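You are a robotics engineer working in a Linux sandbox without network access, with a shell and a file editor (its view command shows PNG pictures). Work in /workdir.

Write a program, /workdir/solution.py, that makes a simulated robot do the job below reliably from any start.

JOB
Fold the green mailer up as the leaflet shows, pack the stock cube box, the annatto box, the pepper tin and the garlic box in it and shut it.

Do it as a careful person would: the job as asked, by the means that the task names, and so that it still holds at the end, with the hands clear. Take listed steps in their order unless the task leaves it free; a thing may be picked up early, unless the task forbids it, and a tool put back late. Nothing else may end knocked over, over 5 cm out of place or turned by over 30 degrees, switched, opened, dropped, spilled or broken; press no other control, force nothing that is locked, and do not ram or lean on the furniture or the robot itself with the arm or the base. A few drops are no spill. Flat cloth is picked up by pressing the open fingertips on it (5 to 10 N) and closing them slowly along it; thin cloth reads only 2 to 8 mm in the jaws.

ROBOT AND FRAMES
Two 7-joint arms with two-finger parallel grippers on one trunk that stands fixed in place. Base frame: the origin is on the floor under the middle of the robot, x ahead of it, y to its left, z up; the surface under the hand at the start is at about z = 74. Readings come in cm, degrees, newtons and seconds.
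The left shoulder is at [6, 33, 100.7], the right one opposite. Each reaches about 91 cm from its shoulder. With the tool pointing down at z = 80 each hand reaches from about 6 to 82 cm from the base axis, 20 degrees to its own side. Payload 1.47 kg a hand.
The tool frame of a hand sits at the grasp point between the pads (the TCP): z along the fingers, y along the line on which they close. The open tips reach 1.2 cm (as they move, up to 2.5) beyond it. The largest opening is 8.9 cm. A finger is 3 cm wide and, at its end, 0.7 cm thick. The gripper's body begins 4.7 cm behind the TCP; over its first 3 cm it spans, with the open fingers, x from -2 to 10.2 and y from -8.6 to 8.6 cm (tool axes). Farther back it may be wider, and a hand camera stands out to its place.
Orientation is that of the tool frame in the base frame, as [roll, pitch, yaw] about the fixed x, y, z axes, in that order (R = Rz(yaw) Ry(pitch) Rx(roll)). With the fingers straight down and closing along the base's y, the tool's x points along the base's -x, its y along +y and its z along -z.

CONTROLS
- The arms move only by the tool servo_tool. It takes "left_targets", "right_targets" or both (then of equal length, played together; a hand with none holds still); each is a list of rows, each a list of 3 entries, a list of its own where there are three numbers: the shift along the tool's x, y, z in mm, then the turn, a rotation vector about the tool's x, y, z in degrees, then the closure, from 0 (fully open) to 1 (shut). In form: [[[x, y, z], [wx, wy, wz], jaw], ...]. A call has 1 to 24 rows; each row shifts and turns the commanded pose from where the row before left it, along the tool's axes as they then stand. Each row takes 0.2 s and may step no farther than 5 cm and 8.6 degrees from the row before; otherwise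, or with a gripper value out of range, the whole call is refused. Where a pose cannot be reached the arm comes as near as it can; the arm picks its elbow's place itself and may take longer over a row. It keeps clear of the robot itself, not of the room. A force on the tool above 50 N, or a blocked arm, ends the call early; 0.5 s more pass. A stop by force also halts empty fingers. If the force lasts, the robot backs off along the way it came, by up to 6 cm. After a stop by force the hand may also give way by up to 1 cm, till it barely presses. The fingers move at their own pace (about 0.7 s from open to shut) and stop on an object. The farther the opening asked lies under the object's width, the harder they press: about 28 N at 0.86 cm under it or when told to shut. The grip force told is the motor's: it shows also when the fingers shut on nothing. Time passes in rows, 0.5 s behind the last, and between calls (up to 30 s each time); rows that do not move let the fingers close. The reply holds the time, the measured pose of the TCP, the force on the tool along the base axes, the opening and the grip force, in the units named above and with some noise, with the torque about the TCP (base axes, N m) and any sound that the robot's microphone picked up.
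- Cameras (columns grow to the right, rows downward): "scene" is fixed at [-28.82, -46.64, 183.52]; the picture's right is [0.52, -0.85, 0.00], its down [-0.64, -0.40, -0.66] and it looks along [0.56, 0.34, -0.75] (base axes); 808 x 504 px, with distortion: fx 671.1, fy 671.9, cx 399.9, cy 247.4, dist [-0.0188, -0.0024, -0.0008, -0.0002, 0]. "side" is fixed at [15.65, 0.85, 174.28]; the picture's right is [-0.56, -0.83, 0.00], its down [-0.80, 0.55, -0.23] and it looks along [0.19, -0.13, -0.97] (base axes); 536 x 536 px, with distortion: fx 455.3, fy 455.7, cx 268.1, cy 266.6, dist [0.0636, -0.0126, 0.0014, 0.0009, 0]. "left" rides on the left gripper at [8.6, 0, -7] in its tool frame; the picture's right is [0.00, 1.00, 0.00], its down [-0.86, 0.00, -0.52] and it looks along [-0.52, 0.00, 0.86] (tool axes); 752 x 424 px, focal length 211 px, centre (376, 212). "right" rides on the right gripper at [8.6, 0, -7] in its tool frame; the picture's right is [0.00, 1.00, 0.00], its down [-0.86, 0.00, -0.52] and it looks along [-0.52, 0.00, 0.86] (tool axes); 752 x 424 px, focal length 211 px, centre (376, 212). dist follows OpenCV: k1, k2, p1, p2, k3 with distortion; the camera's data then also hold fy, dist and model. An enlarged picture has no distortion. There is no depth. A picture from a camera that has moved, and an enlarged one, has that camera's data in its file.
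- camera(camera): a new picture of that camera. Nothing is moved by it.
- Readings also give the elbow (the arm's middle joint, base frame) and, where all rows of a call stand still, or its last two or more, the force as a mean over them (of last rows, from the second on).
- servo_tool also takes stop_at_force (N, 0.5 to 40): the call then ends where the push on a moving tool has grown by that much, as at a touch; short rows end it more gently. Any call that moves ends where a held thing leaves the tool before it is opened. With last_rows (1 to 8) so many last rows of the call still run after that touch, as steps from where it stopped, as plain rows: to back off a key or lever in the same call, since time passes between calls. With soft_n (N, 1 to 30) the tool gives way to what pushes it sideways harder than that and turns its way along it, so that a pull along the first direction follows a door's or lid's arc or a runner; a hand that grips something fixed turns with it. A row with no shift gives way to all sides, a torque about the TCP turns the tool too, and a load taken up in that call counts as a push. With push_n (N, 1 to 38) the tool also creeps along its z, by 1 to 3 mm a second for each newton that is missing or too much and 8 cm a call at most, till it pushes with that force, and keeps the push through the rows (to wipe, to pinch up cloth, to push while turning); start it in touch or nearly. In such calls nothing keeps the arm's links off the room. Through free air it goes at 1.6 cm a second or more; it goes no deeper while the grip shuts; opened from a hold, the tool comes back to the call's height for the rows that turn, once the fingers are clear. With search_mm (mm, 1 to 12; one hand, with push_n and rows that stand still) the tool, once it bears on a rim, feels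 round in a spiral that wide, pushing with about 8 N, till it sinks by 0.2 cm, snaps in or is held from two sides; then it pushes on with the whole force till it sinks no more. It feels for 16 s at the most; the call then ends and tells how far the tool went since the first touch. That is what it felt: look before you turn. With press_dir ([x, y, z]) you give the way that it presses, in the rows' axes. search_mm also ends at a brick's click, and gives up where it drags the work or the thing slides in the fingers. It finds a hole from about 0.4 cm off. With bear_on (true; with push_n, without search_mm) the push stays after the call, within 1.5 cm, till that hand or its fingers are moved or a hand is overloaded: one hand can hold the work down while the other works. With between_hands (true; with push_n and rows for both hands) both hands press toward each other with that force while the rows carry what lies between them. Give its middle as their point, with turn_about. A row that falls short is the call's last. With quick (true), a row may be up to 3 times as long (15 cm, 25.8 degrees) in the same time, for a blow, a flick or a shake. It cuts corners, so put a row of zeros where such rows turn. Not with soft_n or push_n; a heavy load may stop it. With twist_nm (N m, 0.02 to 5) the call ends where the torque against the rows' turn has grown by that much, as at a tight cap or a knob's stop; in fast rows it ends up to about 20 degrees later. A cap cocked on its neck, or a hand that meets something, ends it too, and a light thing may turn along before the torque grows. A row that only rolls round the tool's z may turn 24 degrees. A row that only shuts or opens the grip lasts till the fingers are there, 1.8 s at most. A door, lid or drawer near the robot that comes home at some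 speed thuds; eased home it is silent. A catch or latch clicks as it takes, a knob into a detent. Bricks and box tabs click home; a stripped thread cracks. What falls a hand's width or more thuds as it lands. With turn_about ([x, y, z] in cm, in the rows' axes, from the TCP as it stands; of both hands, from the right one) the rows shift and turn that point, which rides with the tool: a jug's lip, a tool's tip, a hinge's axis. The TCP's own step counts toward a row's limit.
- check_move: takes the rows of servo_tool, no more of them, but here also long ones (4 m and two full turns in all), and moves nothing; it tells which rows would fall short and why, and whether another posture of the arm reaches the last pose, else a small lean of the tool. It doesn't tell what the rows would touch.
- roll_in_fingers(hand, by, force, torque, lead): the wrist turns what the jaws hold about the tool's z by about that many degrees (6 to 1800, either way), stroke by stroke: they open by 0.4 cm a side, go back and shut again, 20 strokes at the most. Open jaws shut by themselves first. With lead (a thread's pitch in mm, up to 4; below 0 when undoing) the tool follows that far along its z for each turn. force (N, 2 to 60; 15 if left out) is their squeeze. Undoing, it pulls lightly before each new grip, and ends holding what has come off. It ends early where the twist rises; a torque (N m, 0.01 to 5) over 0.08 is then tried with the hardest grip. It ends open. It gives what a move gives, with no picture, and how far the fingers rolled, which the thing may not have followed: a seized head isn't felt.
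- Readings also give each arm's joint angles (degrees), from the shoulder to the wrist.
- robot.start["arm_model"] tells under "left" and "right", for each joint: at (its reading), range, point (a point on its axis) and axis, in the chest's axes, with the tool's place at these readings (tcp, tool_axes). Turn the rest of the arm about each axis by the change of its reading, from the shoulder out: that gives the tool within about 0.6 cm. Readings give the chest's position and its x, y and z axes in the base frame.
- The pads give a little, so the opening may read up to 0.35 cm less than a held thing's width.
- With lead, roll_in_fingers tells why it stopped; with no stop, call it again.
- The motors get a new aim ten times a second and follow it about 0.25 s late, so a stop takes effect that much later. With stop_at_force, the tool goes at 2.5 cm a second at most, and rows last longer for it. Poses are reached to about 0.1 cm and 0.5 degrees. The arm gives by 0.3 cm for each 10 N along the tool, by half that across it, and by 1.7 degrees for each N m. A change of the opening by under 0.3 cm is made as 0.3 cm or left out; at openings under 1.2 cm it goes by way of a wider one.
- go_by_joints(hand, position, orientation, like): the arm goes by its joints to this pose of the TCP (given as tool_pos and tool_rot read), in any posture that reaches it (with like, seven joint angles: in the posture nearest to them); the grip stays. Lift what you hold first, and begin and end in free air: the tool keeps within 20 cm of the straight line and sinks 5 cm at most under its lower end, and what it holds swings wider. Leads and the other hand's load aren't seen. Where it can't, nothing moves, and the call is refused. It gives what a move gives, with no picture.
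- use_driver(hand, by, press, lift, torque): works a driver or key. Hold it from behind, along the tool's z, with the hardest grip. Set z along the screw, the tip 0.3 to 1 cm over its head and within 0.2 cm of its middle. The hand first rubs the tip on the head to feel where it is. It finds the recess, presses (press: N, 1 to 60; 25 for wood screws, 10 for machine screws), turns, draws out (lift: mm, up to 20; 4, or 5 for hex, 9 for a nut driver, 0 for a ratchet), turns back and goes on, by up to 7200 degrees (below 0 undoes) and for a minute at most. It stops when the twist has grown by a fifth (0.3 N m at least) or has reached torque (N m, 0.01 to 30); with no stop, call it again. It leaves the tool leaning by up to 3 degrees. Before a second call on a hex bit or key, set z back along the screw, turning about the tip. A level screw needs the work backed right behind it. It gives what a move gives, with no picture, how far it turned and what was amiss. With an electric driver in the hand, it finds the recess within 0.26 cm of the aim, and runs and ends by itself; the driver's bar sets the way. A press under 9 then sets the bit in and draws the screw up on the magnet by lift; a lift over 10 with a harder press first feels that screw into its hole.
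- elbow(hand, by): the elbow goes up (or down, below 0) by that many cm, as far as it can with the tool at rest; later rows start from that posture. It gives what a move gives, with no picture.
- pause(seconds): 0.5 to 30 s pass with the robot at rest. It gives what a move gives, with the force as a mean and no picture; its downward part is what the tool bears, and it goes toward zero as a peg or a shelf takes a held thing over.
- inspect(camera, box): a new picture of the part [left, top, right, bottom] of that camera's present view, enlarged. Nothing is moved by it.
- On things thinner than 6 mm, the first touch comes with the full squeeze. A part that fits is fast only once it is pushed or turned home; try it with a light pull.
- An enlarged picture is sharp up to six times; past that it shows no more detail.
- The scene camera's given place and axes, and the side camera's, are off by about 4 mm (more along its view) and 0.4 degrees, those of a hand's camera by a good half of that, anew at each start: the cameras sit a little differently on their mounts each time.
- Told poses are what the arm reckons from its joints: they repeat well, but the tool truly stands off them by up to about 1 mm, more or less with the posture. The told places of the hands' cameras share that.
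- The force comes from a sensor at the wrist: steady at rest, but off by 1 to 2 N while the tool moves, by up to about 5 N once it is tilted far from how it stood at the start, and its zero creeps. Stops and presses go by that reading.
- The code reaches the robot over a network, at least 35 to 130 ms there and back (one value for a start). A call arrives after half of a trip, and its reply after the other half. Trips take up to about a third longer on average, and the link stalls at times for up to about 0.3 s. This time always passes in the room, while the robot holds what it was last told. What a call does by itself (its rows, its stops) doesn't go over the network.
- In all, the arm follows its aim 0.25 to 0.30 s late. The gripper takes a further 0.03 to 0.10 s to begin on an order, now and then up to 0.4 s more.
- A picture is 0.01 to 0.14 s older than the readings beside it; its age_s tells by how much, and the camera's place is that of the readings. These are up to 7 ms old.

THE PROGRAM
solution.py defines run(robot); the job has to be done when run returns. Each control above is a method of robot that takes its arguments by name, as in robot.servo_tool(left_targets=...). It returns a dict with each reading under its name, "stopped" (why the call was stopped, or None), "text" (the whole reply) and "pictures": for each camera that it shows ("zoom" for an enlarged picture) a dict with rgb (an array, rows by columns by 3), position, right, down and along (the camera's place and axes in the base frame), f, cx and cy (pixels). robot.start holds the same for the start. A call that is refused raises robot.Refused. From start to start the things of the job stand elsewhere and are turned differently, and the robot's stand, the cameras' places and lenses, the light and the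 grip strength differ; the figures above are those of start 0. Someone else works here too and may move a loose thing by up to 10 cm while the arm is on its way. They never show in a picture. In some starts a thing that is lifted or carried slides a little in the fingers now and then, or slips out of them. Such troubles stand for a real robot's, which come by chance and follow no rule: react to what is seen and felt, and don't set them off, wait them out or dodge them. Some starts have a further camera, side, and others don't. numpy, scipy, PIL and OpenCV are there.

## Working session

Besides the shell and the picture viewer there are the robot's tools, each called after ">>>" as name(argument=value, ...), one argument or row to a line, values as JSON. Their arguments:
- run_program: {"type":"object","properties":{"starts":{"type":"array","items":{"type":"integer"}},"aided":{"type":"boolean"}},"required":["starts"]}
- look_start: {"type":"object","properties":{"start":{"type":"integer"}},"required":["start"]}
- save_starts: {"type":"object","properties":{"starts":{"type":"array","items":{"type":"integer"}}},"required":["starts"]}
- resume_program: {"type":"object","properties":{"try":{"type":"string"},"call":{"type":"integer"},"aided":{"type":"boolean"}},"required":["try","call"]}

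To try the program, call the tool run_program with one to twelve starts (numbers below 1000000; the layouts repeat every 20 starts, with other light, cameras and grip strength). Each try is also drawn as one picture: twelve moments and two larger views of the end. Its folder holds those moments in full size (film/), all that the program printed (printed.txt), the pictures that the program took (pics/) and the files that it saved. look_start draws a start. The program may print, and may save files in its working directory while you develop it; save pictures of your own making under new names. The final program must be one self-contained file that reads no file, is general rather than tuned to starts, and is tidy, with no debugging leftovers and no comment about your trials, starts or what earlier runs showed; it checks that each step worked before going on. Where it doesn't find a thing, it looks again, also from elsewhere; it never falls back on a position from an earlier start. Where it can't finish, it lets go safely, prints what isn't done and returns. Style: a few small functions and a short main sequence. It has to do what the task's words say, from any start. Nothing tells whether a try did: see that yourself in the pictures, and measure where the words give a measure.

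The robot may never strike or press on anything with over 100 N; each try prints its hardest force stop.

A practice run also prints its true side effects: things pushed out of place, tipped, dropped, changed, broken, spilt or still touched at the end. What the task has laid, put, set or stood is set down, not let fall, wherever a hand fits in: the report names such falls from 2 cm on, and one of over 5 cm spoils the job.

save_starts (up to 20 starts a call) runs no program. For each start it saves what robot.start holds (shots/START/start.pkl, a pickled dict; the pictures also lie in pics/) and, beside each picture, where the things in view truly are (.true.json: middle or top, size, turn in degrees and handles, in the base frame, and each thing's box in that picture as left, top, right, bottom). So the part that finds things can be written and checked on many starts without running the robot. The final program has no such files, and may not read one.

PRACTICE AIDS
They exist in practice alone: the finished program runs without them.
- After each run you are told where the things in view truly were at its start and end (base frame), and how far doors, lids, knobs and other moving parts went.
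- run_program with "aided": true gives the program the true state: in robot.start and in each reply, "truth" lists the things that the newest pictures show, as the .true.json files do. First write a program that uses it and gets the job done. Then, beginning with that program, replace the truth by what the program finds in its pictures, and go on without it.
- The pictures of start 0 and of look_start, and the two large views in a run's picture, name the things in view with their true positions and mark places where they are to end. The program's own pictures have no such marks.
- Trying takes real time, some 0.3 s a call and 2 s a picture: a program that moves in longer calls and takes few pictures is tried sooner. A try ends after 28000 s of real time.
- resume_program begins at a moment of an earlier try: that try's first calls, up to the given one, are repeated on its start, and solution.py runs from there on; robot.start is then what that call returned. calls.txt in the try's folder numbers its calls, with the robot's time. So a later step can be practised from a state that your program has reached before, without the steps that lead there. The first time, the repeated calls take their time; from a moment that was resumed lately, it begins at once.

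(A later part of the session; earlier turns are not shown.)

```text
truly, parts that move: green mailer lid turns from 90 (shut) to 0 (open) degrees: -0 at the start, -6.2 to 89.7 on the way, 89.7 at the end; green mailer back wall turns from 90 (shut) to 0 (open) degrees: -0 at the start, -0 to 146.7 on the way, 91.3 at the end; green mailer right lid wing turns from 90 (shut) to 0 (open) degrees: 0 at the start, 0 to 155.4 on the way, 92.1 at the end; green mailer right back ear turns from 90 (shut) to 0 (open) degrees: 0 at the start, -24.8 to 151.7 on the way, 89.5 at the end; green mailer tuck flap turns from 90 (shut) to 0 (open) degrees: -0 at the start, -0 to 114 on the way, 89.9 at the end; green mailer left lid wing turns from 90 (shut) to 0 (open) degrees: 0 at the start, 0 to 158.6 on the way, 94.1 at the end; green mailer left back ear turns from 90 (shut) to 0 (open) degrees: 0 at the start, -11.2 to 153.3 on the way, 89.5 at the end; green mailer right outer wall turns from 90 (shut) to 0 (open) degrees: -0 at the start, -0 to 90.4 on the way, 89.5 at the end
Trying again: the garlic box is not where it was
The mailer is folded, packed and shut.

start 103: the program ran to its end; ended at 1536 s after 741 calls; force stops 0; side effects: none; picture: runs/069_start103/film.png
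truly, at the start (base frame, cm): green mailer middle [36.6, 24.4, 74.1], turned -100.0 degrees; stock cube box middle [62.3, -10.6, 75.8], turned 130.0 degrees; green mailer inside top [37.0, 24.3, 74.3], turned -100.0 degrees; annatto box middle [57.1, -15.4, 75.8], turned 123.0 degrees; pepper tin middle [51.0, -18.9, 75.8], turned 129.0 degrees; garlic box middle [45.9, -23.7, 75.8], turned 125.0 degrees; seasoning board middle [53.5, -17.6, 75.6], turned 127.0 degrees; green mailer right back ear middle [42.6, 11.8, 74.1], turned to 0.0 degrees (shut 90.0, open 0.0); green mailer back wall middle [44.7, 22.9, 74.1], turned to -0.0 degrees (shut 90.0, open 0.0); green mailer right lid wing middle [51.0, 11.3, 74.1], turned to 0.0 degrees (shut 90.0, open 0.0); green mailer right outer wall middle [34.4, 12.3, 74.1], turned to -0.0 degrees (shut 90.0, open 0.0); green mailer lid middle [52.7, 21.5, 74.1], turned to -0.0 degrees (shut 90.0, open 0.0); green mailer right wall top middle [33.8, 9.1, 74.1], turned to 0.0 degrees (shut 90.0, open 0.0); green mailer right inner wall middle [33.3, 6.0, 74.1], turned to 0.0 degrees (shut 90.0, open 0.0); green mailer right front ear middle [26.5, 14.7, 74.1], turned to -0.0 degrees (shut 90.0, open 0.0); green mailer tuck flap middle [60.4, 20.1, 74.1], turned to -0.0 degrees (shut 90.0, open 0.0)
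truly, at the end (base frame, cm): green mailer middle [35.6, 27.0, 74.1], turned -64.0 degrees; stock cube box middle [34.4, 29.7, 75.1], turned -153.0 degrees; green mailer inside top [36.0, 27.2, 74.3], turned -64.0 degrees; annatto box middle [36.9, 24.1, 75.1], turned -153.0 degrees; pepper tin middle [38.1, 24.8, 76.8], turned -154.0 degrees; garlic box middle [34.2, 29.7, 76.8], turned -153.0 degrees; green mailer left wall top middle [31.6, 35.1, 80.0], turned to 78.9 degrees (shut 90.0, open 0.0); green mailer right wall top middle [39.7, 18.9, 80.0], turned to 83.6 degrees (shut 90.0, open 0.0); green mailer left lid wing middle [32.1, 34.2, 77.8], turned to 94.4 degrees (shut 90.0, open 0.0); green mailer left outer wall middle [31.5, 35.4, 77.1], turned to 89.6 degrees (shut 90.0, open 0.0); green mailer left inner wall middle [31.8, 34.8, 77.2], turned to 100.2 degrees (shut 90.0, open 0.0); green mailer left back ear middle [34.3, 36.4, 76.9], turned to 89.5 degrees (shut 90.0, open 0.0); green mailer left front ear middle [28.9, 33.7, 77.0], turned to 89.5 degrees (shut 90.0, open 0.0); green mailer right front ear middle [36.9, 17.6, 77.0], turned to 89.5 degrees (shut 90.0, open 0.0); green mailer right lid wing middle [39.2, 19.8, 77.8], turned to 93.4 degrees (shut 90.0, open 0.0); green mailer right outer wall middle [39.8, 18.6, 77.1], turned to 89.6 degrees (shut 90.0, open 0.0)
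truly, parts that move: green mailer right back ear turns from 90 (shut) to 0 (open) degrees: 0 at the start, -20.2 to 150.2 on the way, 89.5 at the end; green mailer back wall turns from 90 (shut) to 0 (open) degrees: -0 at the start, -0.1 to 145 on the way, 91.3 at the end; green mailer right lid wing turns from 90 (shut) to 0 (open) degrees: 0 at the start, 0 to 157.6 on the way, 93.4 at the end; green mailer right outer wall turns from 90 (shut) to 0 (open) degrees: -0 at the start, -0 to 90.4 on the way, 89.6 at the end; green mailer lid turns from 90 (shut) to 0 (open) degrees: -0 at the start, -6.7 to 89.6 on the way, 89.6 at the end; green mailer right wall top turns from 90 (shut) to 0 (open) degrees: 0 at the start, -0.5 to 99.3 on the way, 83.6 at the end; green mailer right inner wall turns from 90 (shut) to 0 (open) degrees: 0 at the start, 0 to 106.2 on the way, 95.6 at the end; green mailer right front ear turns from 90 (shut) to 0 (open) degrees: -0 at the start, -6.6 to 153.8 on the way, 89.5 at the end
Trying again: stopped in row 9 (right hand): the held thing left the tool; the commanded pose is now the measured one
The mailer is folded, packed and shut.

start 104: the program ran to its end; ended at 1355 s after 658 calls; force stops 0; side effects: none; picture: runs/069_start104/film.png
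truly, at the start (base frame, cm): green mailer middle [33.3, 2.8, 74.1], turned -80.0 degrees; stock cube box middle [29.0, -36.2, 75.8], turned -58.0 degrees; green mailer inside top [33.7, 2.9, 74.3], turned -80.0 degrees; annatto box middle [34.7, -32.1, 75.8], turned -65.0 degrees; pepper tin middle [41.2, -29.3, 75.8], turned -59.0 degrees; garlic box middle [46.9, -25.2, 75.8], turned -63.0 degrees; seasoning board middle [38.6, -30.4, 75.6], turned -61.0 degrees; green mailer right back ear middle [43.2, -7.0, 74.1], turned to 0.0 degrees (shut 90.0, open 0.0); green mailer right inner wall middle [36.4, -15.6, 74.1], turned to 0.0 degrees (shut 90.0, open 0.0); green mailer right outer wall middle [35.3, -9.2, 74.1], turned to -0.0 degrees (shut 90.0, open 0.0); green mailer back wall middle [41.5, 4.3, 74.1], turned to -0.0 degrees (shut 90.0, open 0.0); green mailer right wall top middle [35.9, -12.4, 74.1], turned to 0.0 degrees (shut 90.0, open 0.0); green mailer right lid wing middle [51.3, -4.5, 74.1], turned to 0.0 degrees (shut 90.0, open 0.0); green mailer right front ear middle [27.2, -9.8, 74.1], turned to -0.0 degrees (shut 90.0, open 0.0); green mailer lid middle [49.5, 5.6, 74.1], turned to -0.0 degrees (shut 90.0, open 0.0); green mailer front wall middle [25.1, 1.4, 74.1], turned to 0.0 degrees (shut 90.0, open 0.0)
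truly, at the end (base frame, cm): green mailer middle [35.9, 10.0, 74.1], turned -82.0 degrees; stock cube box middle [35.3, 12.9, 75.1], turned -170.0 degrees; green mailer inside top [36.3, 10.1, 74.3], turned -82.0 degrees; annatto box middle [36.3, 6.9, 75.1], turned 9.0 degrees; pepper tin middle [36.2, 6.9, 76.8], turned 9.0 degrees; garlic box middle [35.2, 13.0, 76.8], turned 9.0 degrees; green mailer left wall top middle [34.6, 18.9, 80.0], turned to 81.0 degrees (shut 90.0, open 0.0); green mailer left lid wing middle [34.7, 18.0, 77.7], turned to 94.1 degrees (shut 90.0, open 0.0); green mailer left outer wall middle [34.5, 19.3, 77.1], turned to 89.6 degrees (shut 90.0, open 0.0); green mailer right wall top middle [37.2, 1.1, 80.0], turned to 83.2 degrees (shut 90.0, open 0.0); green mailer left inner wall middle [34.6, 18.6, 77.2], turned to 98.2 degrees (shut 90.0, open 0.0); green mailer left front ear middle [31.5, 18.5, 77.0], turned to 89.5 degrees (shut 90.0, open 0.0); green mailer left back ear middle [37.5, 19.4, 76.9], turned to 89.5 degrees (shut 90.0, open 0.0); green mailer right front ear middle [34.2, 0.7, 77.0], turned to 89.5 degrees (shut 90.0, open 0.0); green mailer right lid wing middle [37.1, 2.0, 77.7], turned to 91.9 degrees (shut 90.0, open 0.0); green mailer right outer wall middle [37.3, 0.8, 77.1], turned to 89.6 degrees (shut 90.0, open 0.0)
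truly, parts that move: green mailer right back ear turns from 90 (shut) to 0 (open) degrees: 0 at the start, -19.5 to 150.8 on the way, 89.5 at the end; green mailer right inner wall turns from 90 (shut) to 0 (open) degrees: 0 at the start, 0 to 105.5 on the way, 96.1 at the end; green mailer right outer wall turns from 90 (shut) to 0 (open) degrees: -0 at the start, -0 to 90.4 on the way, 89.6 at the end; green mailer back wall turns from 90 (shut) to 0 (open) degrees: -0 at the start, -0.1 to 144.7 on the way, 91.3 at the end; green mailer right wall top turns from 90 (shut) to 0 (open) degrees: 0 at the start, -0.5 to 99.3 on the way, 83.2 at the end; green mailer right lid wing turns from 90 (shut) to 0 (open) degrees: 0 at the start, 0 to 155.4 on the way, 91.9 at the end; green mailer right front ear turns from 90 (shut) to 0 (open) degrees: -0 at the start, -7.1 to 155 on the way, 89.5 at the end; green mailer lid turns from 90 (shut) to 0 (open) degrees: -0 at the start, -6.5 to 89.9 on the way, 89.9 at the end
The mailer is folded, packed and shut.

start 105: the program ran to its end; ended at 1355 s after 659 calls; force stops 0; side effects: none; picture: runs/069_start105/film.png
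truly, at the start (base frame, cm): green mailer middle [33.3, 14.6, 74.1], turned -93.0 degrees; stock cube box middle [43.3, -11.4, 75.8], turned -152.0 degrees; green mailer inside top [33.7, 14.5, 74.3], turned -93.0 degrees; annatto box middle [47.0, -17.4, 75.8], turned -159.0 degrees; pepper tin middle [49.2, -24.1, 75.8], turned -153.0 degrees; garlic box middle [52.9, -30.1, 75.8], turned -157.0 degrees; green mailer back wall middle [41.6, 14.1, 74.1], turned to -0.0 degrees (shut 90.0, open 0.0); green mailer lid middle [49.8, 13.6, 74.1], turned to -0.0 degrees (shut 90.0, open 0.0); green mailer right back ear middle [40.8, 2.7, 74.1], turned to 0.0 degrees (shut 90.0, open 0.0); green mailer right lid wing middle [49.2, 3.3, 74.1], turned to 0.0 degrees (shut 90.0, open 0.0); green mailer left lid wing middle [50.4, 23.9, 74.1], turned to 0.0 degrees (shut 90.0, open 0.0); green mailer left back ear middle [42.1, 25.4, 74.1], turned to 0.0 degrees (shut 90.0, open 0.0); green mailer tuck flap middle [57.5, 13.2, 74.1], turned to -0.0 degrees (shut 90.0, open 0.0); green mailer right outer wall middle [32.6, 2.3, 74.1], turned to -0.0 degrees (shut 90.0, open 0.0); green mailer left outer wall middle [34.0, 26.8, 74.1], turned to -0.0 degrees (shut 90.0, open 0.0); seasoning board middle [48.4, -21.4, 75.6], turned -155.0 degrees
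truly, at the end (base frame, cm): green mailer middle [36.1, 22.5, 74.1], turned -69.0 degrees; stock cube box middle [35.6, 25.4, 75.1], turned 21.0 degrees; green mailer inside top [36.4, 22.7, 74.3], turned -69.0 degrees; annatto box middle [37.7, 19.8, 75.1], turned 21.0 degrees; pepper tin middle [37.6, 19.8, 76.8], turned 21.0 degrees; green mailer left wall top middle [32.9, 31.0, 80.0], turned to 81.3 degrees (shut 90.0, open 0.0); green mailer right wall top middle [39.2, 14.1, 80.0], turned to 83.6 degrees (shut 90.0, open 0.0); green mailer left lid wing middle [33.2, 30.0, 77.7], turned to 95.0 degrees (shut 90.0, open 0.0); green mailer left outer wall middle [32.8, 31.3, 77.1], turned to 89.6 degrees (shut 90.0, open 0.0); green mailer left inner wall middle [33.0, 30.6, 77.2], turned to 97.9 degrees (shut 90.0, open 0.0); green mailer left back ear middle [35.7, 32.0, 76.9], turned to 89.5 degrees (shut 90.0, open 0.0); green mailer left front ear middle [30.0, 29.9, 77.0], turned to 89.5 degrees (shut 90.0, open 0.0); green mailer right front ear middle [36.4, 13.0, 77.0], turned to 89.5 degrees (shut 90.0, open 0.0); green mailer right lid wing middle [38.9, 15.0, 77.7], turned to 94.3 degrees (shut 90.0, open 0.0); green mailer right outer wall middle [39.4, 13.8, 77.1], turned to 89.6 degrees (shut 90.0, open 0.0); green mailer right inner wall middle [39.1, 14.4, 77.2], turned to 95.7 degrees (shut 90.0, open 0.0)
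truly, parts that move: green mailer back wall turns from 90 (shut) to 0 (open) degrees: -0 at the start, -0.1 to 145 on the way, 91.3 at the end; green mailer lid turns from 90 (shut) to 0 (open) degrees: -0 at the start, -7.5 to 89.7 on the way, 89.7 at the end; green mailer right back ear turns from 90 (shut) to 0 (open) degrees: 0 at the start, -20.2 to 151.8 on the way, 89.5 at the end; green mailer right lid wing turns from 90 (shut) to 0 (open) degrees: 0 at the start, 0 to 158.9 on the way, 94.3 at the end; green mailer left lid wing turns from 90 (shut) to 0 (open) degrees: 0 at the start, 0 to 160.4 on the way, 95 at the end; green mailer left back ear turns from 90 (shut) to 0 (open) degrees: 0 at the start, -20.2 to 156 on the way, 89.5 at the end; green mailer tuck flap turns from 90 (shut) to 0 (open) degrees: -0 at the start, -0 to 114.4 on the way, 89.9 at the end; green mailer right outer wall turns from 90 (shut) to 0 (open) degrees: -0 at the start, -0 to 90.4 on the way, 89.6 at the end
The mailer is folded, packed and shut.

start 106: the program ran to its end; ended at 1352 s after 660 calls; force stops 0; side effects: none; picture: runs/069_start106/film.png
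truly, at the start (base frame, cm): green mailer middle [34.9, 15.5, 74.1], turned -74.0 degrees; stock cube box middle [34.7, -19.9, 75.8], turned -130.0 degrees; green mailer inside top [35.3, 15.6, 74.3], turned -74.0 degrees; annatto box middle [40.3, -24.1, 75.8], turned -137.0 degrees; pepper tin middle [44.9, -29.5, 75.8], turned -131.0 degrees; garlic box middle [50.6, -33.6, 75.8], turned -135.0 degrees; seasoning board middle [43.1, -27.3, 75.6], turned -133.0 degrees; green mailer back wall middle [42.9, 17.8, 74.1], turned to -0.0 degrees (shut 90.0, open 0.0); green mailer right back ear middle [45.9, 6.9, 74.1], turned to 0.0 degrees (shut 90.0, open 0.0); green mailer right lid wing middle [53.7, 10.2, 74.1], turned to 0.0 degrees (shut 90.0, open 0.0); green mailer lid middle [50.7, 20.1, 74.1], turned to -0.0 degrees (shut 90.0, open 0.0); green mailer right outer wall middle [38.4, 3.7, 74.1], turned to -0.0 degrees (shut 90.0, open 0.0); green mailer right wall top middle [39.3, 0.6, 74.1], turned to 0.0 degrees (shut 90.0, open 0.0); green mailer right inner wall middle [40.2, -2.4, 74.1], turned to 0.0 degrees (shut 90.0, open 0.0); green mailer left back ear middle [39.6, 28.7, 74.1], turned to 0.0 degrees (shut 90.0, open 0.0); green mailer tuck flap middle [58.2, 22.3, 74.1], turned to -0.0 degrees (shut 90.0, open 0.0)
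truly, at the end (base frame, cm): green mailer middle [37.6, 13.6, 74.1], turned -79.0 degrees; stock cube box middle [37.0, 16.4, 75.1], turned 11.0 degrees; green mailer inside top [38.0, 13.7, 74.3], turned -79.0 degrees; annatto box middle [37.7, 10.5, 75.1], turned 12.0 degrees; pepper tin middle [38.1, 10.5, 76.8], turned 12.0 degrees; garlic box middle [36.4, 16.5, 76.8], turned 11.0 degrees; green mailer left wall top middle [35.8, 22.4, 80.0], turned to 81.8 degrees (shut 90.0, open 0.0); green mailer right wall top middle [39.4, 4.8, 80.0], turned to 83.1 degrees (shut 90.0, open 0.0); green mailer left lid wing middle [36.0, 21.5, 77.7], turned to 94.1 degrees (shut 90.0, open 0.0); green mailer left outer wall middle [35.7, 22.8, 77.1], turned to 89.6 degrees (shut 90.0, open 0.0); green mailer left inner wall middle [35.9, 22.1, 77.2], turned to 97.4 degrees (shut 90.0, open 0.0); green mailer left front ear middle [32.8, 21.8, 77.0], turned to 89.5 degrees (shut 90.0, open 0.0); green mailer left back ear middle [38.7, 23.0, 76.9], turned to 89.5 degrees (shut 90.0, open 0.0); green mailer right front ear middle [36.3, 4.2, 77.0], turned to 89.5 degrees (shut 90.0, open 0.0); green mailer right lid wing middle [39.2, 5.6, 77.7], turned to 92.4 degrees (shut 90.0, open 0.0); green mailer right outer wall middle [39.4, 4.4, 77.1], turned to 89.6 degrees (shut 90.0, open 0.0)
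truly, parts that move: green mailer back wall turns from 90 (shut) to 0 (open) degrees: -0 at the start, -0.1 to 145.4 on the way, 91.3 at the end; green mailer right back ear turns from 90 (shut) to 0 (open) degrees: 0 at the start, -21.3 to 151.8 on the way, 89.5 at the end; green mailer right lid wing turns from 90 (shut) to 0 (open) degrees: 0 at the start, 0 to 155.8 on the way, 92.4 at the end; green mailer lid turns from 90 (shut) to 0 (open) degrees: -0 at the start, -6.6 to 89.8 on the way, 89.8 at the end; green mailer right outer wall turns from 90 (shut) to 0 (open) degrees: -0 at the start, -0 to 90.4 on the way, 89.6 at the end; green mailer right wall top turns from 90 (shut) to 0 (open) degrees: 0 at the start, -0.5 to 99.2 on the way, 83.1 at the end; green mailer right inner wall turns from 90 (shut) to 0 (open) degrees: 0 at the start, 0 to 109.1 on the way, 96.1 at the end; green mailer left back ear turns from 90 (shut) to 0 (open) degrees: 0 at the start, -9.2 to 154 on the way, 89.5 at the end
The mailer is folded, packed and shut.

start 107: the program ran to its end; ended at 1687 s after 794 calls; force stops 0; side effects: none; picture: runs/069_start107/film.png
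truly, at the start (base frame, cm): green mailer middle [35.0, 20.9, 74.1], turned -98.0 degrees; stock cube box middle [60.5, -0.9, 75.8], turned 166.0 degrees; green mailer inside top [35.4, 20.9, 74.3], turned -98.0 degrees; annatto box middle [59.2, -7.8, 75.8], turned 159.0 degrees; pepper tin middle [56.4, -14.3, 75.8], turned 165.0 degrees; garlic box middle [55.2, -21.2, 75.8], turned 161.0 degrees; seasoning board middle [57.6, -11.7, 75.6], turned 163.0 degrees; green mailer back wall middle [43.3, 19.7, 74.1], turned to -0.0 degrees (shut 90.0, open 0.0); green mailer lid middle [51.3, 18.6, 74.1], turned to -0.0 degrees (shut 90.0, open 0.0); green mailer right inner wall middle [32.4, 2.4, 74.1], turned to 0.0 degrees (shut 90.0, open 0.0); green mailer left back ear middle [44.7, 31.0, 74.1], turned to 0.0 degrees (shut 90.0, open 0.0); green mailer right back ear middle [41.5, 8.5, 74.1], turned to 0.0 degrees (shut 90.0, open 0.0); green mailer left outer wall middle [36.8, 33.0, 74.1], turned to -0.0 degrees (shut 90.0, open 0.0); green mailer right lid wing middle [49.9, 8.4, 74.1], turned to 0.0 degrees (shut 90.0, open 0.0); green mailer left lid wing middle [52.8, 28.8, 74.1], turned to 0.0 degrees (shut 90.0, open 0.0); green mailer right outer wall middle [33.3, 8.8, 74.1], turned to -0.0 degrees (shut 90.0, open 0.0)
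truly, at the end (base frame, cm): green mailer middle [33.8, 7.4, 74.1], turned -85.0 degrees; stock cube box middle [33.6, 10.3, 75.1], turned -174.0 degrees; green mailer inside top [34.1, 7.4, 74.3], turned -85.0 degrees; annatto box middle [34.0, 4.1, 75.1], turned -173.0 degrees; pepper tin middle [34.0, 4.2, 76.8], turned -174.0 degrees; garlic box middle [33.5, 10.4, 76.8], turned -174.0 degrees; green mailer left lid wing middle [32.7, 15.4, 81.3], turned to 93.6 degrees (shut 90.0, open 0.0); green mailer left wall top middle [32.9, 16.4, 80.0], turned to 83.6 degrees (shut 90.0, open 0.0); green mailer tuck flap middle [28.0, 6.8, 85.6], turned to 44.2 degrees (shut 90.0, open 0.0); green mailer right lid wing middle [34.2, -0.7, 81.3], turned to 92.2 degrees (shut 90.0, open 0.0); green mailer left outer wall middle [32.9, 16.7, 77.1], turned to 89.6 degrees (shut 90.0, open 0.0); green mailer lid middle [34.7, 7.5, 83.0], turned to 53.3 degrees (shut 90.0, open 0.0); green mailer left inner wall middle [32.9, 16.0, 77.2], turned to 95.6 degrees (shut 90.0, open 0.0); green mailer right wall top middle [34.6, -1.6, 80.0], turned to 89.2 degrees (shut 90.0, open 0.0); green mailer left back ear middle [35.9, 16.6, 76.9], turned to 89.5 degrees (shut 90.0, open 0.0); green mailer right front ear middle [31.6, -1.9, 76.9], turned to 89.5 degrees (shut 90.0, open 0.0)
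truly, parts that move: green mailer back wall turns from 90 (shut) to 0 (open) degrees: -0 at the start, -0.1 to 145.9 on the way, 91.2 at the end; green mailer lid turns from 90 (shut) to 0 (open) degrees: -0 at the start, -6.5 to 87.7 on the way, 53.3 at the end; green mailer right inner wall turns from 90 (shut) to 0 (open) degrees: 0 at the start, 0 to 108.1 on the way, 90.1 at the end; green mailer left back ear turns from 90 (shut) to 0 (open) degrees: 0 at the start, -10 to 152.6 on the way, 89.5 at the end; green mailer right back ear turns from 90 (shut) to 0 (open) degrees: 0 at the start, -22.7 to 151.8 on the way, 89.5 at the end; green mailer left outer wall turns from 90 (shut) to 0 (open) degrees: -0 at the start, -0.1 to 90.4 on the way, 89.6 at the end; green mailer right lid wing turns from 90 (shut) to 0 (open) degrees: 0 at the start, 0 to 155.7 on the way, 92.2 at the end; green mailer left lid wing turns from 90 (shut) to 0 (open) degrees: 0 at the start, -0.1 to 158.5 on the way, 93.6 at the end
Stopped: the step 'tuck in' did not work. Not done: shut lid.

start 108: the program ran to its end; ended at 1484 s after 757 calls; force stops 0; side effects: none; picture: runs/069_start108/film.png
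truly, at the start (base frame, cm): green mailer middle [29.2, 11.3, 74.1], turned -83.0 degrees; stock cube box middle [41.2, -21.4, 75.8], turned 167.0 degrees; green mailer inside top [29.6, 11.3, 74.3], turned -83.0 degrees; annatto box middle [40.1, -28.4, 75.8], turned 160.0 degrees; pepper tin middle [37.4, -34.9, 75.8], turned 166.0 degrees; garlic box middle [36.3, -41.9, 75.8], turned 162.0 degrees; green mailer right lid wing middle [46.8, 3.1, 74.1], turned to 0.0 degrees (shut 90.0, open 0.0); green mailer right back ear middle [38.7, 1.0, 74.1], turned to 0.0 degrees (shut 90.0, open 0.0); green mailer lid middle [45.5, 13.3, 74.1], turned to -0.0 degrees (shut 90.0, open 0.0); seasoning board middle [38.6, -32.3, 75.6], turned 164.0 degrees; green mailer back wall middle [37.4, 12.3, 74.1], turned to -0.0 degrees (shut 90.0, open 0.0); green mailer tuck flap middle [53.2, 14.3, 74.1], turned to -0.0 degrees (shut 90.0, open 0.0); green mailer right outer wall middle [30.7, -0.9, 74.1], turned to -0.0 degrees (shut 90.0, open 0.0); green mailer right wall top middle [31.1, -4.1, 74.1], turned to 0.0 degrees (shut 90.0, open 0.0); green mailer right inner wall middle [31.5, -7.2, 74.1], turned to 0.0 degrees (shut 90.0, open 0.0); mailer leaflet middle [75.1, 7.2, 87.3], turned -99.0 degrees
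truly, at the end (base frame, cm): green mailer middle [31.1, 20.3, 74.1], turned -72.0 degrees; stock cube box middle [30.3, 23.0, 75.1], turned -161.0 degrees; green mailer inside top [31.5, 20.4, 74.3], turned -72.0 degrees; annatto box middle [32.9, 17.6, 75.1], turned -162.0 degrees; pepper tin middle [32.6, 17.5, 76.8], turned 18.0 degrees; garlic box middle [29.9, 23.0, 76.8], turned 17.0 degrees; green mailer left wall top middle [28.3, 28.9, 80.0], turned to 81.3 degrees (shut 90.0, open 0.0); green mailer right wall top middle [33.8, 11.7, 80.0], turned to 83.9 degrees (shut 90.0, open 0.0); green mailer left back ear middle [31.2, 29.8, 76.9], turned to 89.5 degrees (shut 90.0, open 0.0); green mailer left lid wing middle [28.6, 27.9, 77.8], turned to 94.7 degrees (shut 90.0, open 0.0); green mailer left outer wall middle [28.2, 29.2, 77.1], turned to 89.6 degrees (shut 90.0, open 0.0); green mailer left inner wall middle [28.5, 28.5, 77.2], turned to 97.9 degrees (shut 90.0, open 0.0); green mailer right front ear middle [30.9, 10.8, 77.0], turned to 89.5 degrees (shut 90.0, open 0.0); green mailer right lid wing middle [33.5, 12.6, 77.8], turned to 94.1 degrees (shut 90.0, open 0.0); green mailer left front ear middle [25.4, 27.9, 77.0], turned to 89.5 degrees (shut 90.0, open 0.0); green mailer right outer wall middle [33.9, 11.4, 77.1], turned to 89.5 degrees (shut 90.0, open 0.0)
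truly, parts that move: green mailer right lid wing turns from 90 (shut) to 0 (open) degrees: 0 at the start, 0 to 158.7 on the way, 94.1 at the end; green mailer right back ear turns from 90 (shut) to 0 (open) degrees: 0 at the start, -20.9 to 151.1 on the way, 89.5 at the end; green mailer lid turns from 90 (shut) to 0 (open) degrees: -0 at the start, -7.5 to 89.6 on the way, 89.6 at the end; green mailer back wall turns from 90 (shut) to 0 (open) degrees: -0 at the start, -0.1 to 145.2 on the way, 91.3 at the end; green mailer tuck flap turns from 90 (shut) to 0 (open) degrees: -0 at the start, -0 to 117 on the way, 90 at the end; green mailer right outer wall turns from 90 (shut) to 0 (open) degrees: -0 at the start, -0 to 90.4 on the way, 89.5 at the end; green mailer right wall top turns from 90 (shut) to 0 (open) degrees: 0 at the start, -0.4 to 99.1 on the way, 83.9 at the end; green mailer right inner wall turns from 90 (shut) to 0 (open) degrees: 0 at the start, 0 to 109 on the way, 95.4 at the end
Trying again: the annatto box does not sit in the hand
Trying again: the annatto box is not where it was
Trying again: stopped in row 8 (right hand): the held thing left the tool; the commanded pose is now the measured one
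The mailer is folded, packed and shut.

start 109: the program ran to its end; ended at 1384 s after 668 calls; force stops 0; side effects: none; picture: runs/069_start109/film.png
truly, at the start (base frame, cm): green mailer middle [40.1, 22.7, 74.1], turned -109.0 degrees; stock cube box middle [46.4, -3.9, 75.8], turned -132.0 degrees; green mailer inside top [40.5, 22.6, 74.3], turned -109.0 degrees; annatto box middle [51.9, -8.2, 75.8], turned -139.0 degrees; pepper tin middle [56.3, -13.7, 75.8], turned -133.0 degrees; garlic box middle [61.9, -18.0, 75.8], turned -137.0 degrees; green mailer back wall middle [48.0, 20.0, 74.1], turned to -0.0 degrees (shut 90.0, open 0.0); green mailer front wall middle [32.3, 25.4, 74.1], turned to -0.0 degrees (shut 90.0, open 0.0); green mailer right outer wall middle [36.2, 11.1, 74.1], turned to -0.0 degrees (shut 90.0, open 0.0); green mailer left outer wall middle [44.1, 34.3, 74.1], turned to -0.0 degrees (shut 90.0, open 0.0); green mailer right inner wall middle [34.1, 5.0, 74.1], turned to 0.0 degrees (shut 90.0, open 0.0); green mailer right back ear middle [44.2, 9.3, 74.1], turned to 0.0 degrees (shut 90.0, open 0.0); green mailer left back ear middle [51.5, 30.8, 74.1], turned to 0.0 degrees (shut 90.0, open 0.0); green mailer right front ear middle [28.8, 14.6, 74.1], turned to -0.0 degrees (shut 90.0, open 0.0); seasoning board middle [54.6, -11.5, 75.6], turned -135.0 degrees; green mailer left front ear middle [36.1, 36.1, 74.1], turned to -0.0 degrees (shut 90.0, open 0.0)
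truly, at the end (base frame, cm): green mailer middle [39.7, 24.7, 74.1], turned -67.0 degrees; stock cube box middle [39.2, 27.6, 75.1], turned 23.0 degrees; green mailer inside top [40.1, 24.9, 74.3], turned -67.0 degrees; annatto box middle [41.5, 22.1, 75.1], turned 23.0 degrees; pepper tin middle [40.9, 21.8, 76.8], turned -157.0 degrees; garlic box middle [38.8, 27.7, 76.8], turned -157.0 degrees; green mailer left wall top middle [36.2, 33.0, 80.0], turned to 80.3 degrees (shut 90.0, open 0.0); green mailer right wall top middle [43.2, 16.4, 80.0], turned to 84.4 degrees (shut 90.0, open 0.0); green mailer left lid wing middle [36.6, 32.1, 77.7], turned to 94.6 degrees (shut 90.0, open 0.0); green mailer left outer wall middle [36.1, 33.3, 77.1], turned to 89.6 degrees (shut 90.0, open 0.0); green mailer left inner wall middle [36.3, 32.7, 77.2], turned to 98.9 degrees (shut 90.0, open 0.0); green mailer left front ear middle [33.4, 31.8, 77.0], turned to 89.5 degrees (shut 90.0, open 0.0); green mailer left back ear middle [38.9, 34.2, 76.9], turned to 89.5 degrees (shut 90.0, open 0.0); green mailer right front ear middle [40.4, 15.2, 77.0], turned to 89.5 degrees (shut 90.0, open 0.0); green mailer right lid wing middle [42.8, 17.3, 77.7], turned to 94.5 degrees (shut 90.0, open 0.0); green mailer right outer wall middle [43.3, 16.1, 77.1], turned to 89.5 degrees (shut 90.0, open 0.0)
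truly, parts that move: green mailer back wall turns from 90 (shut) to 0 (open) degrees: -0 at the start, -0.1 to 145.4 on the way, 91.3 at the end; green mailer front wall turns from 90 (shut) to 0 (open) degrees: -0 at the start, -0 to 140 on the way, 89.1 at the end; green mailer right outer wall turns from 90 (shut) to 0 (open) degrees: -0 at the start, -0 to 90.4 on the way, 89.5 at the end; green mailer left outer wall turns from 90 (shut) to 0 (open) degrees: -0 at the start, -0.1 to 90.4 on the way, 89.6 at the end; green mailer right inner wall turns from 90 (shut) to 0 (open) degrees: 0 at the start, 0 to 109.9 on the way, 94.8 at the end; green mailer right back ear turns from 90 (shut) to 0 (open) degrees: 0 at the start, -21.2 to 151.8 on the way, 89.5 at the end; green mailer left back ear turns from 90 (shut) to 0 (open) degrees: 0 at the start, -9.1 to 155.2 on the way, 89.5 at the end; green mailer right front ear turns from 90 (shut) to 0 (open) degrees: -0 at the start, -7.3 to 153.7 on the way, 89.5 at the end
The mailer is folded, packed and shut.
```

```bash
cd /workdir; for d in runs/069_*; do echo "$d: $(cut -c1-110 $d/printed.txt | tr '\n' '|')"; done
```

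```text
runs/069_start100: Trying again: the hand met something on its way down|The mailer is folded, packed and shut.|
runs/069_start101: The mailer is folded, packed and shut.|
runs/069_start102: Trying again: the garlic box is not where it was|The mailer is folded, packed and shut.|
runs/069_start103: Trying again: stopped in row 9 (right hand): the held thing left the tool; the commanded pose is now the measu|The mailer is folded, packed and shut.|
runs/069_start104: The mailer is folded, packed and shut.|
runs/069_start105: The mailer is folded, packed and shut.|
runs/069_start106: The mailer is folded, packed and shut.|
runs/069_start107: Stopped: the step 'tuck in' did not work. Not done: shut lid.|
runs/069_start108: Trying again: the annatto box does not sit in the hand|Trying again: the annatto box is not where it was|Trying again: stopped in row 8 (right hand): the held thing left the tool; the commanded pose is now the measu|The mailer is folded, packed and shut.|
runs/069_start109: The mailer is folded, packed and shut.|
```

```bash
cd /workdir && ls runs | tail -15 && cat runs/069_start107/printed.txt && tail -80 runs/069_start107/calls.txt && ls runs/069_start107 runs/069_start107/film && ls runs/069_start107/pics | tail -40
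```

```text
068_start31
068_start32
068_start34
068_start35
068_start36
069_start100
069_start101
069_start102
069_start103
069_start104
069_start105
069_start106
069_start107
069_start108
069_start109
Stopped: the step 'tuck in' did not work. Not done: shut lid.
715 1513.5 s servo_tool
716 1515.1 s servo_tool
717 1515.2 s camera
718 1516.8 s servo_tool
719 1516.9 s camera
720 1522.8 s go_by_joints
721 1524.8 s servo_tool
722 1528.4 s servo_tool
723 1529.5 s servo_tool
724 1531.5 s servo_tool
725 1534.5 s servo_tool
726 1536.5 s servo_tool
727 1538.2 s servo_tool
728 1539.6 s servo_tool
729 1541.2 s servo_tool
730 1543.4 s servo_tool
731 1545.5 s servo_tool
732 1550.9 s servo_tool
733 1554.1 s servo_tool
734 1566.7 s pause
735 1568.3 s servo_tool
736 1569.9 s servo_tool
737 1571.8 s servo_tool
738 1572.8 s servo_tool
739 1574.0 s servo_tool
740 1575.6 s servo_tool
741 1577.8 s go_by_joints
742 1579.0 s servo_tool
743 1579.1 s camera
744 1580.5 s servo_tool
745 1580.6 s camera
746 1582.1 s servo_tool
747 1587.5 s go_by_joints
748 1589.4 s servo_tool
749 1589.4 s camera
750 1591.1 s servo_tool
751 1591.2 s camera
752 1596.4 s go_by_joints
753 1598.4 s servo_tool
754 1602.0 s servo_tool
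755 1603.0 s servo_tool
756 1605.1 s servo_tool
757 1606.3 s servo_tool
758 1607.5 s servo_tool
759 1609.2 s servo_tool
760 1609.2 s camera
761 1610.9 s servo_tool
762 1611.0 s camera
763 1617.2 s go_by_joints
764 1619.2 s servo_tool
765 1622.8 s servo_tool
766 1623.9 s servo_tool
767 1625.9 s servo_tool
768 1628.9 s servo_tool
769 1631.0 s servo_tool
770 1632.6 s servo_tool
771 1634.0 s servo_tool
772 1635.6 s servo_tool
773 1637.8 s servo_tool
774 1639.9 s servo_tool
775 1645.3 s servo_tool
776 1648.5 s servo_tool
777 1661.1 s pause
778 1662.7 s servo_tool
779 1664.3 s servo_tool
780 1666.1 s servo_tool
781 1667.1 s servo_tool
782 1668.7 s servo_tool
783 1671.1 s servo_tool
784 1673.4 s go_by_joints
785 1674.7 s servo_tool
786 1674.7 s camera
787 1676.3 s servo_tool
788 1676.4 s camera
789 1677.9 s servo_tool
790 1683.4 s go_by_joints
791 1685.0 s servo_tool
792 1685.1 s camera
793 1686.7 s servo_tool
794 1686.8 s camera
runs/069_start107:
calls.txt
film
film.png
pics
printed.txt
solution.py

runs/069_start107/film:
00_0s.png
01_52s.png
02_88s.png
03_147s.png
04_256s.png
05_399s.png
06_559s.png
07_772s.png
08_963s.png
09_1189s.png
10_1389s.png
11_1687s.png
724_right.json
724_right.png
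726_right.json
726_right.png
735_right.json
735_right.png
737_right.json
737_right.png
762_left.json
762_left.png
764_left.json
764_left.png
768_right.json
768_right.png
770_right.json
770_right.png
779_right.json
779_right.png
781_right.json
781_right.png
806_left.json
806_left.png
808_left.json
808_left.png
812_right.json
812_right.png
814_right.json
814_right.png
823_right.json
823_right.png
825_right.json
825_right.png
850_left.json
850_left.png
852_left.json
852_left.png
856_right.json
856_right.png
858_right.json
858_right.png
```

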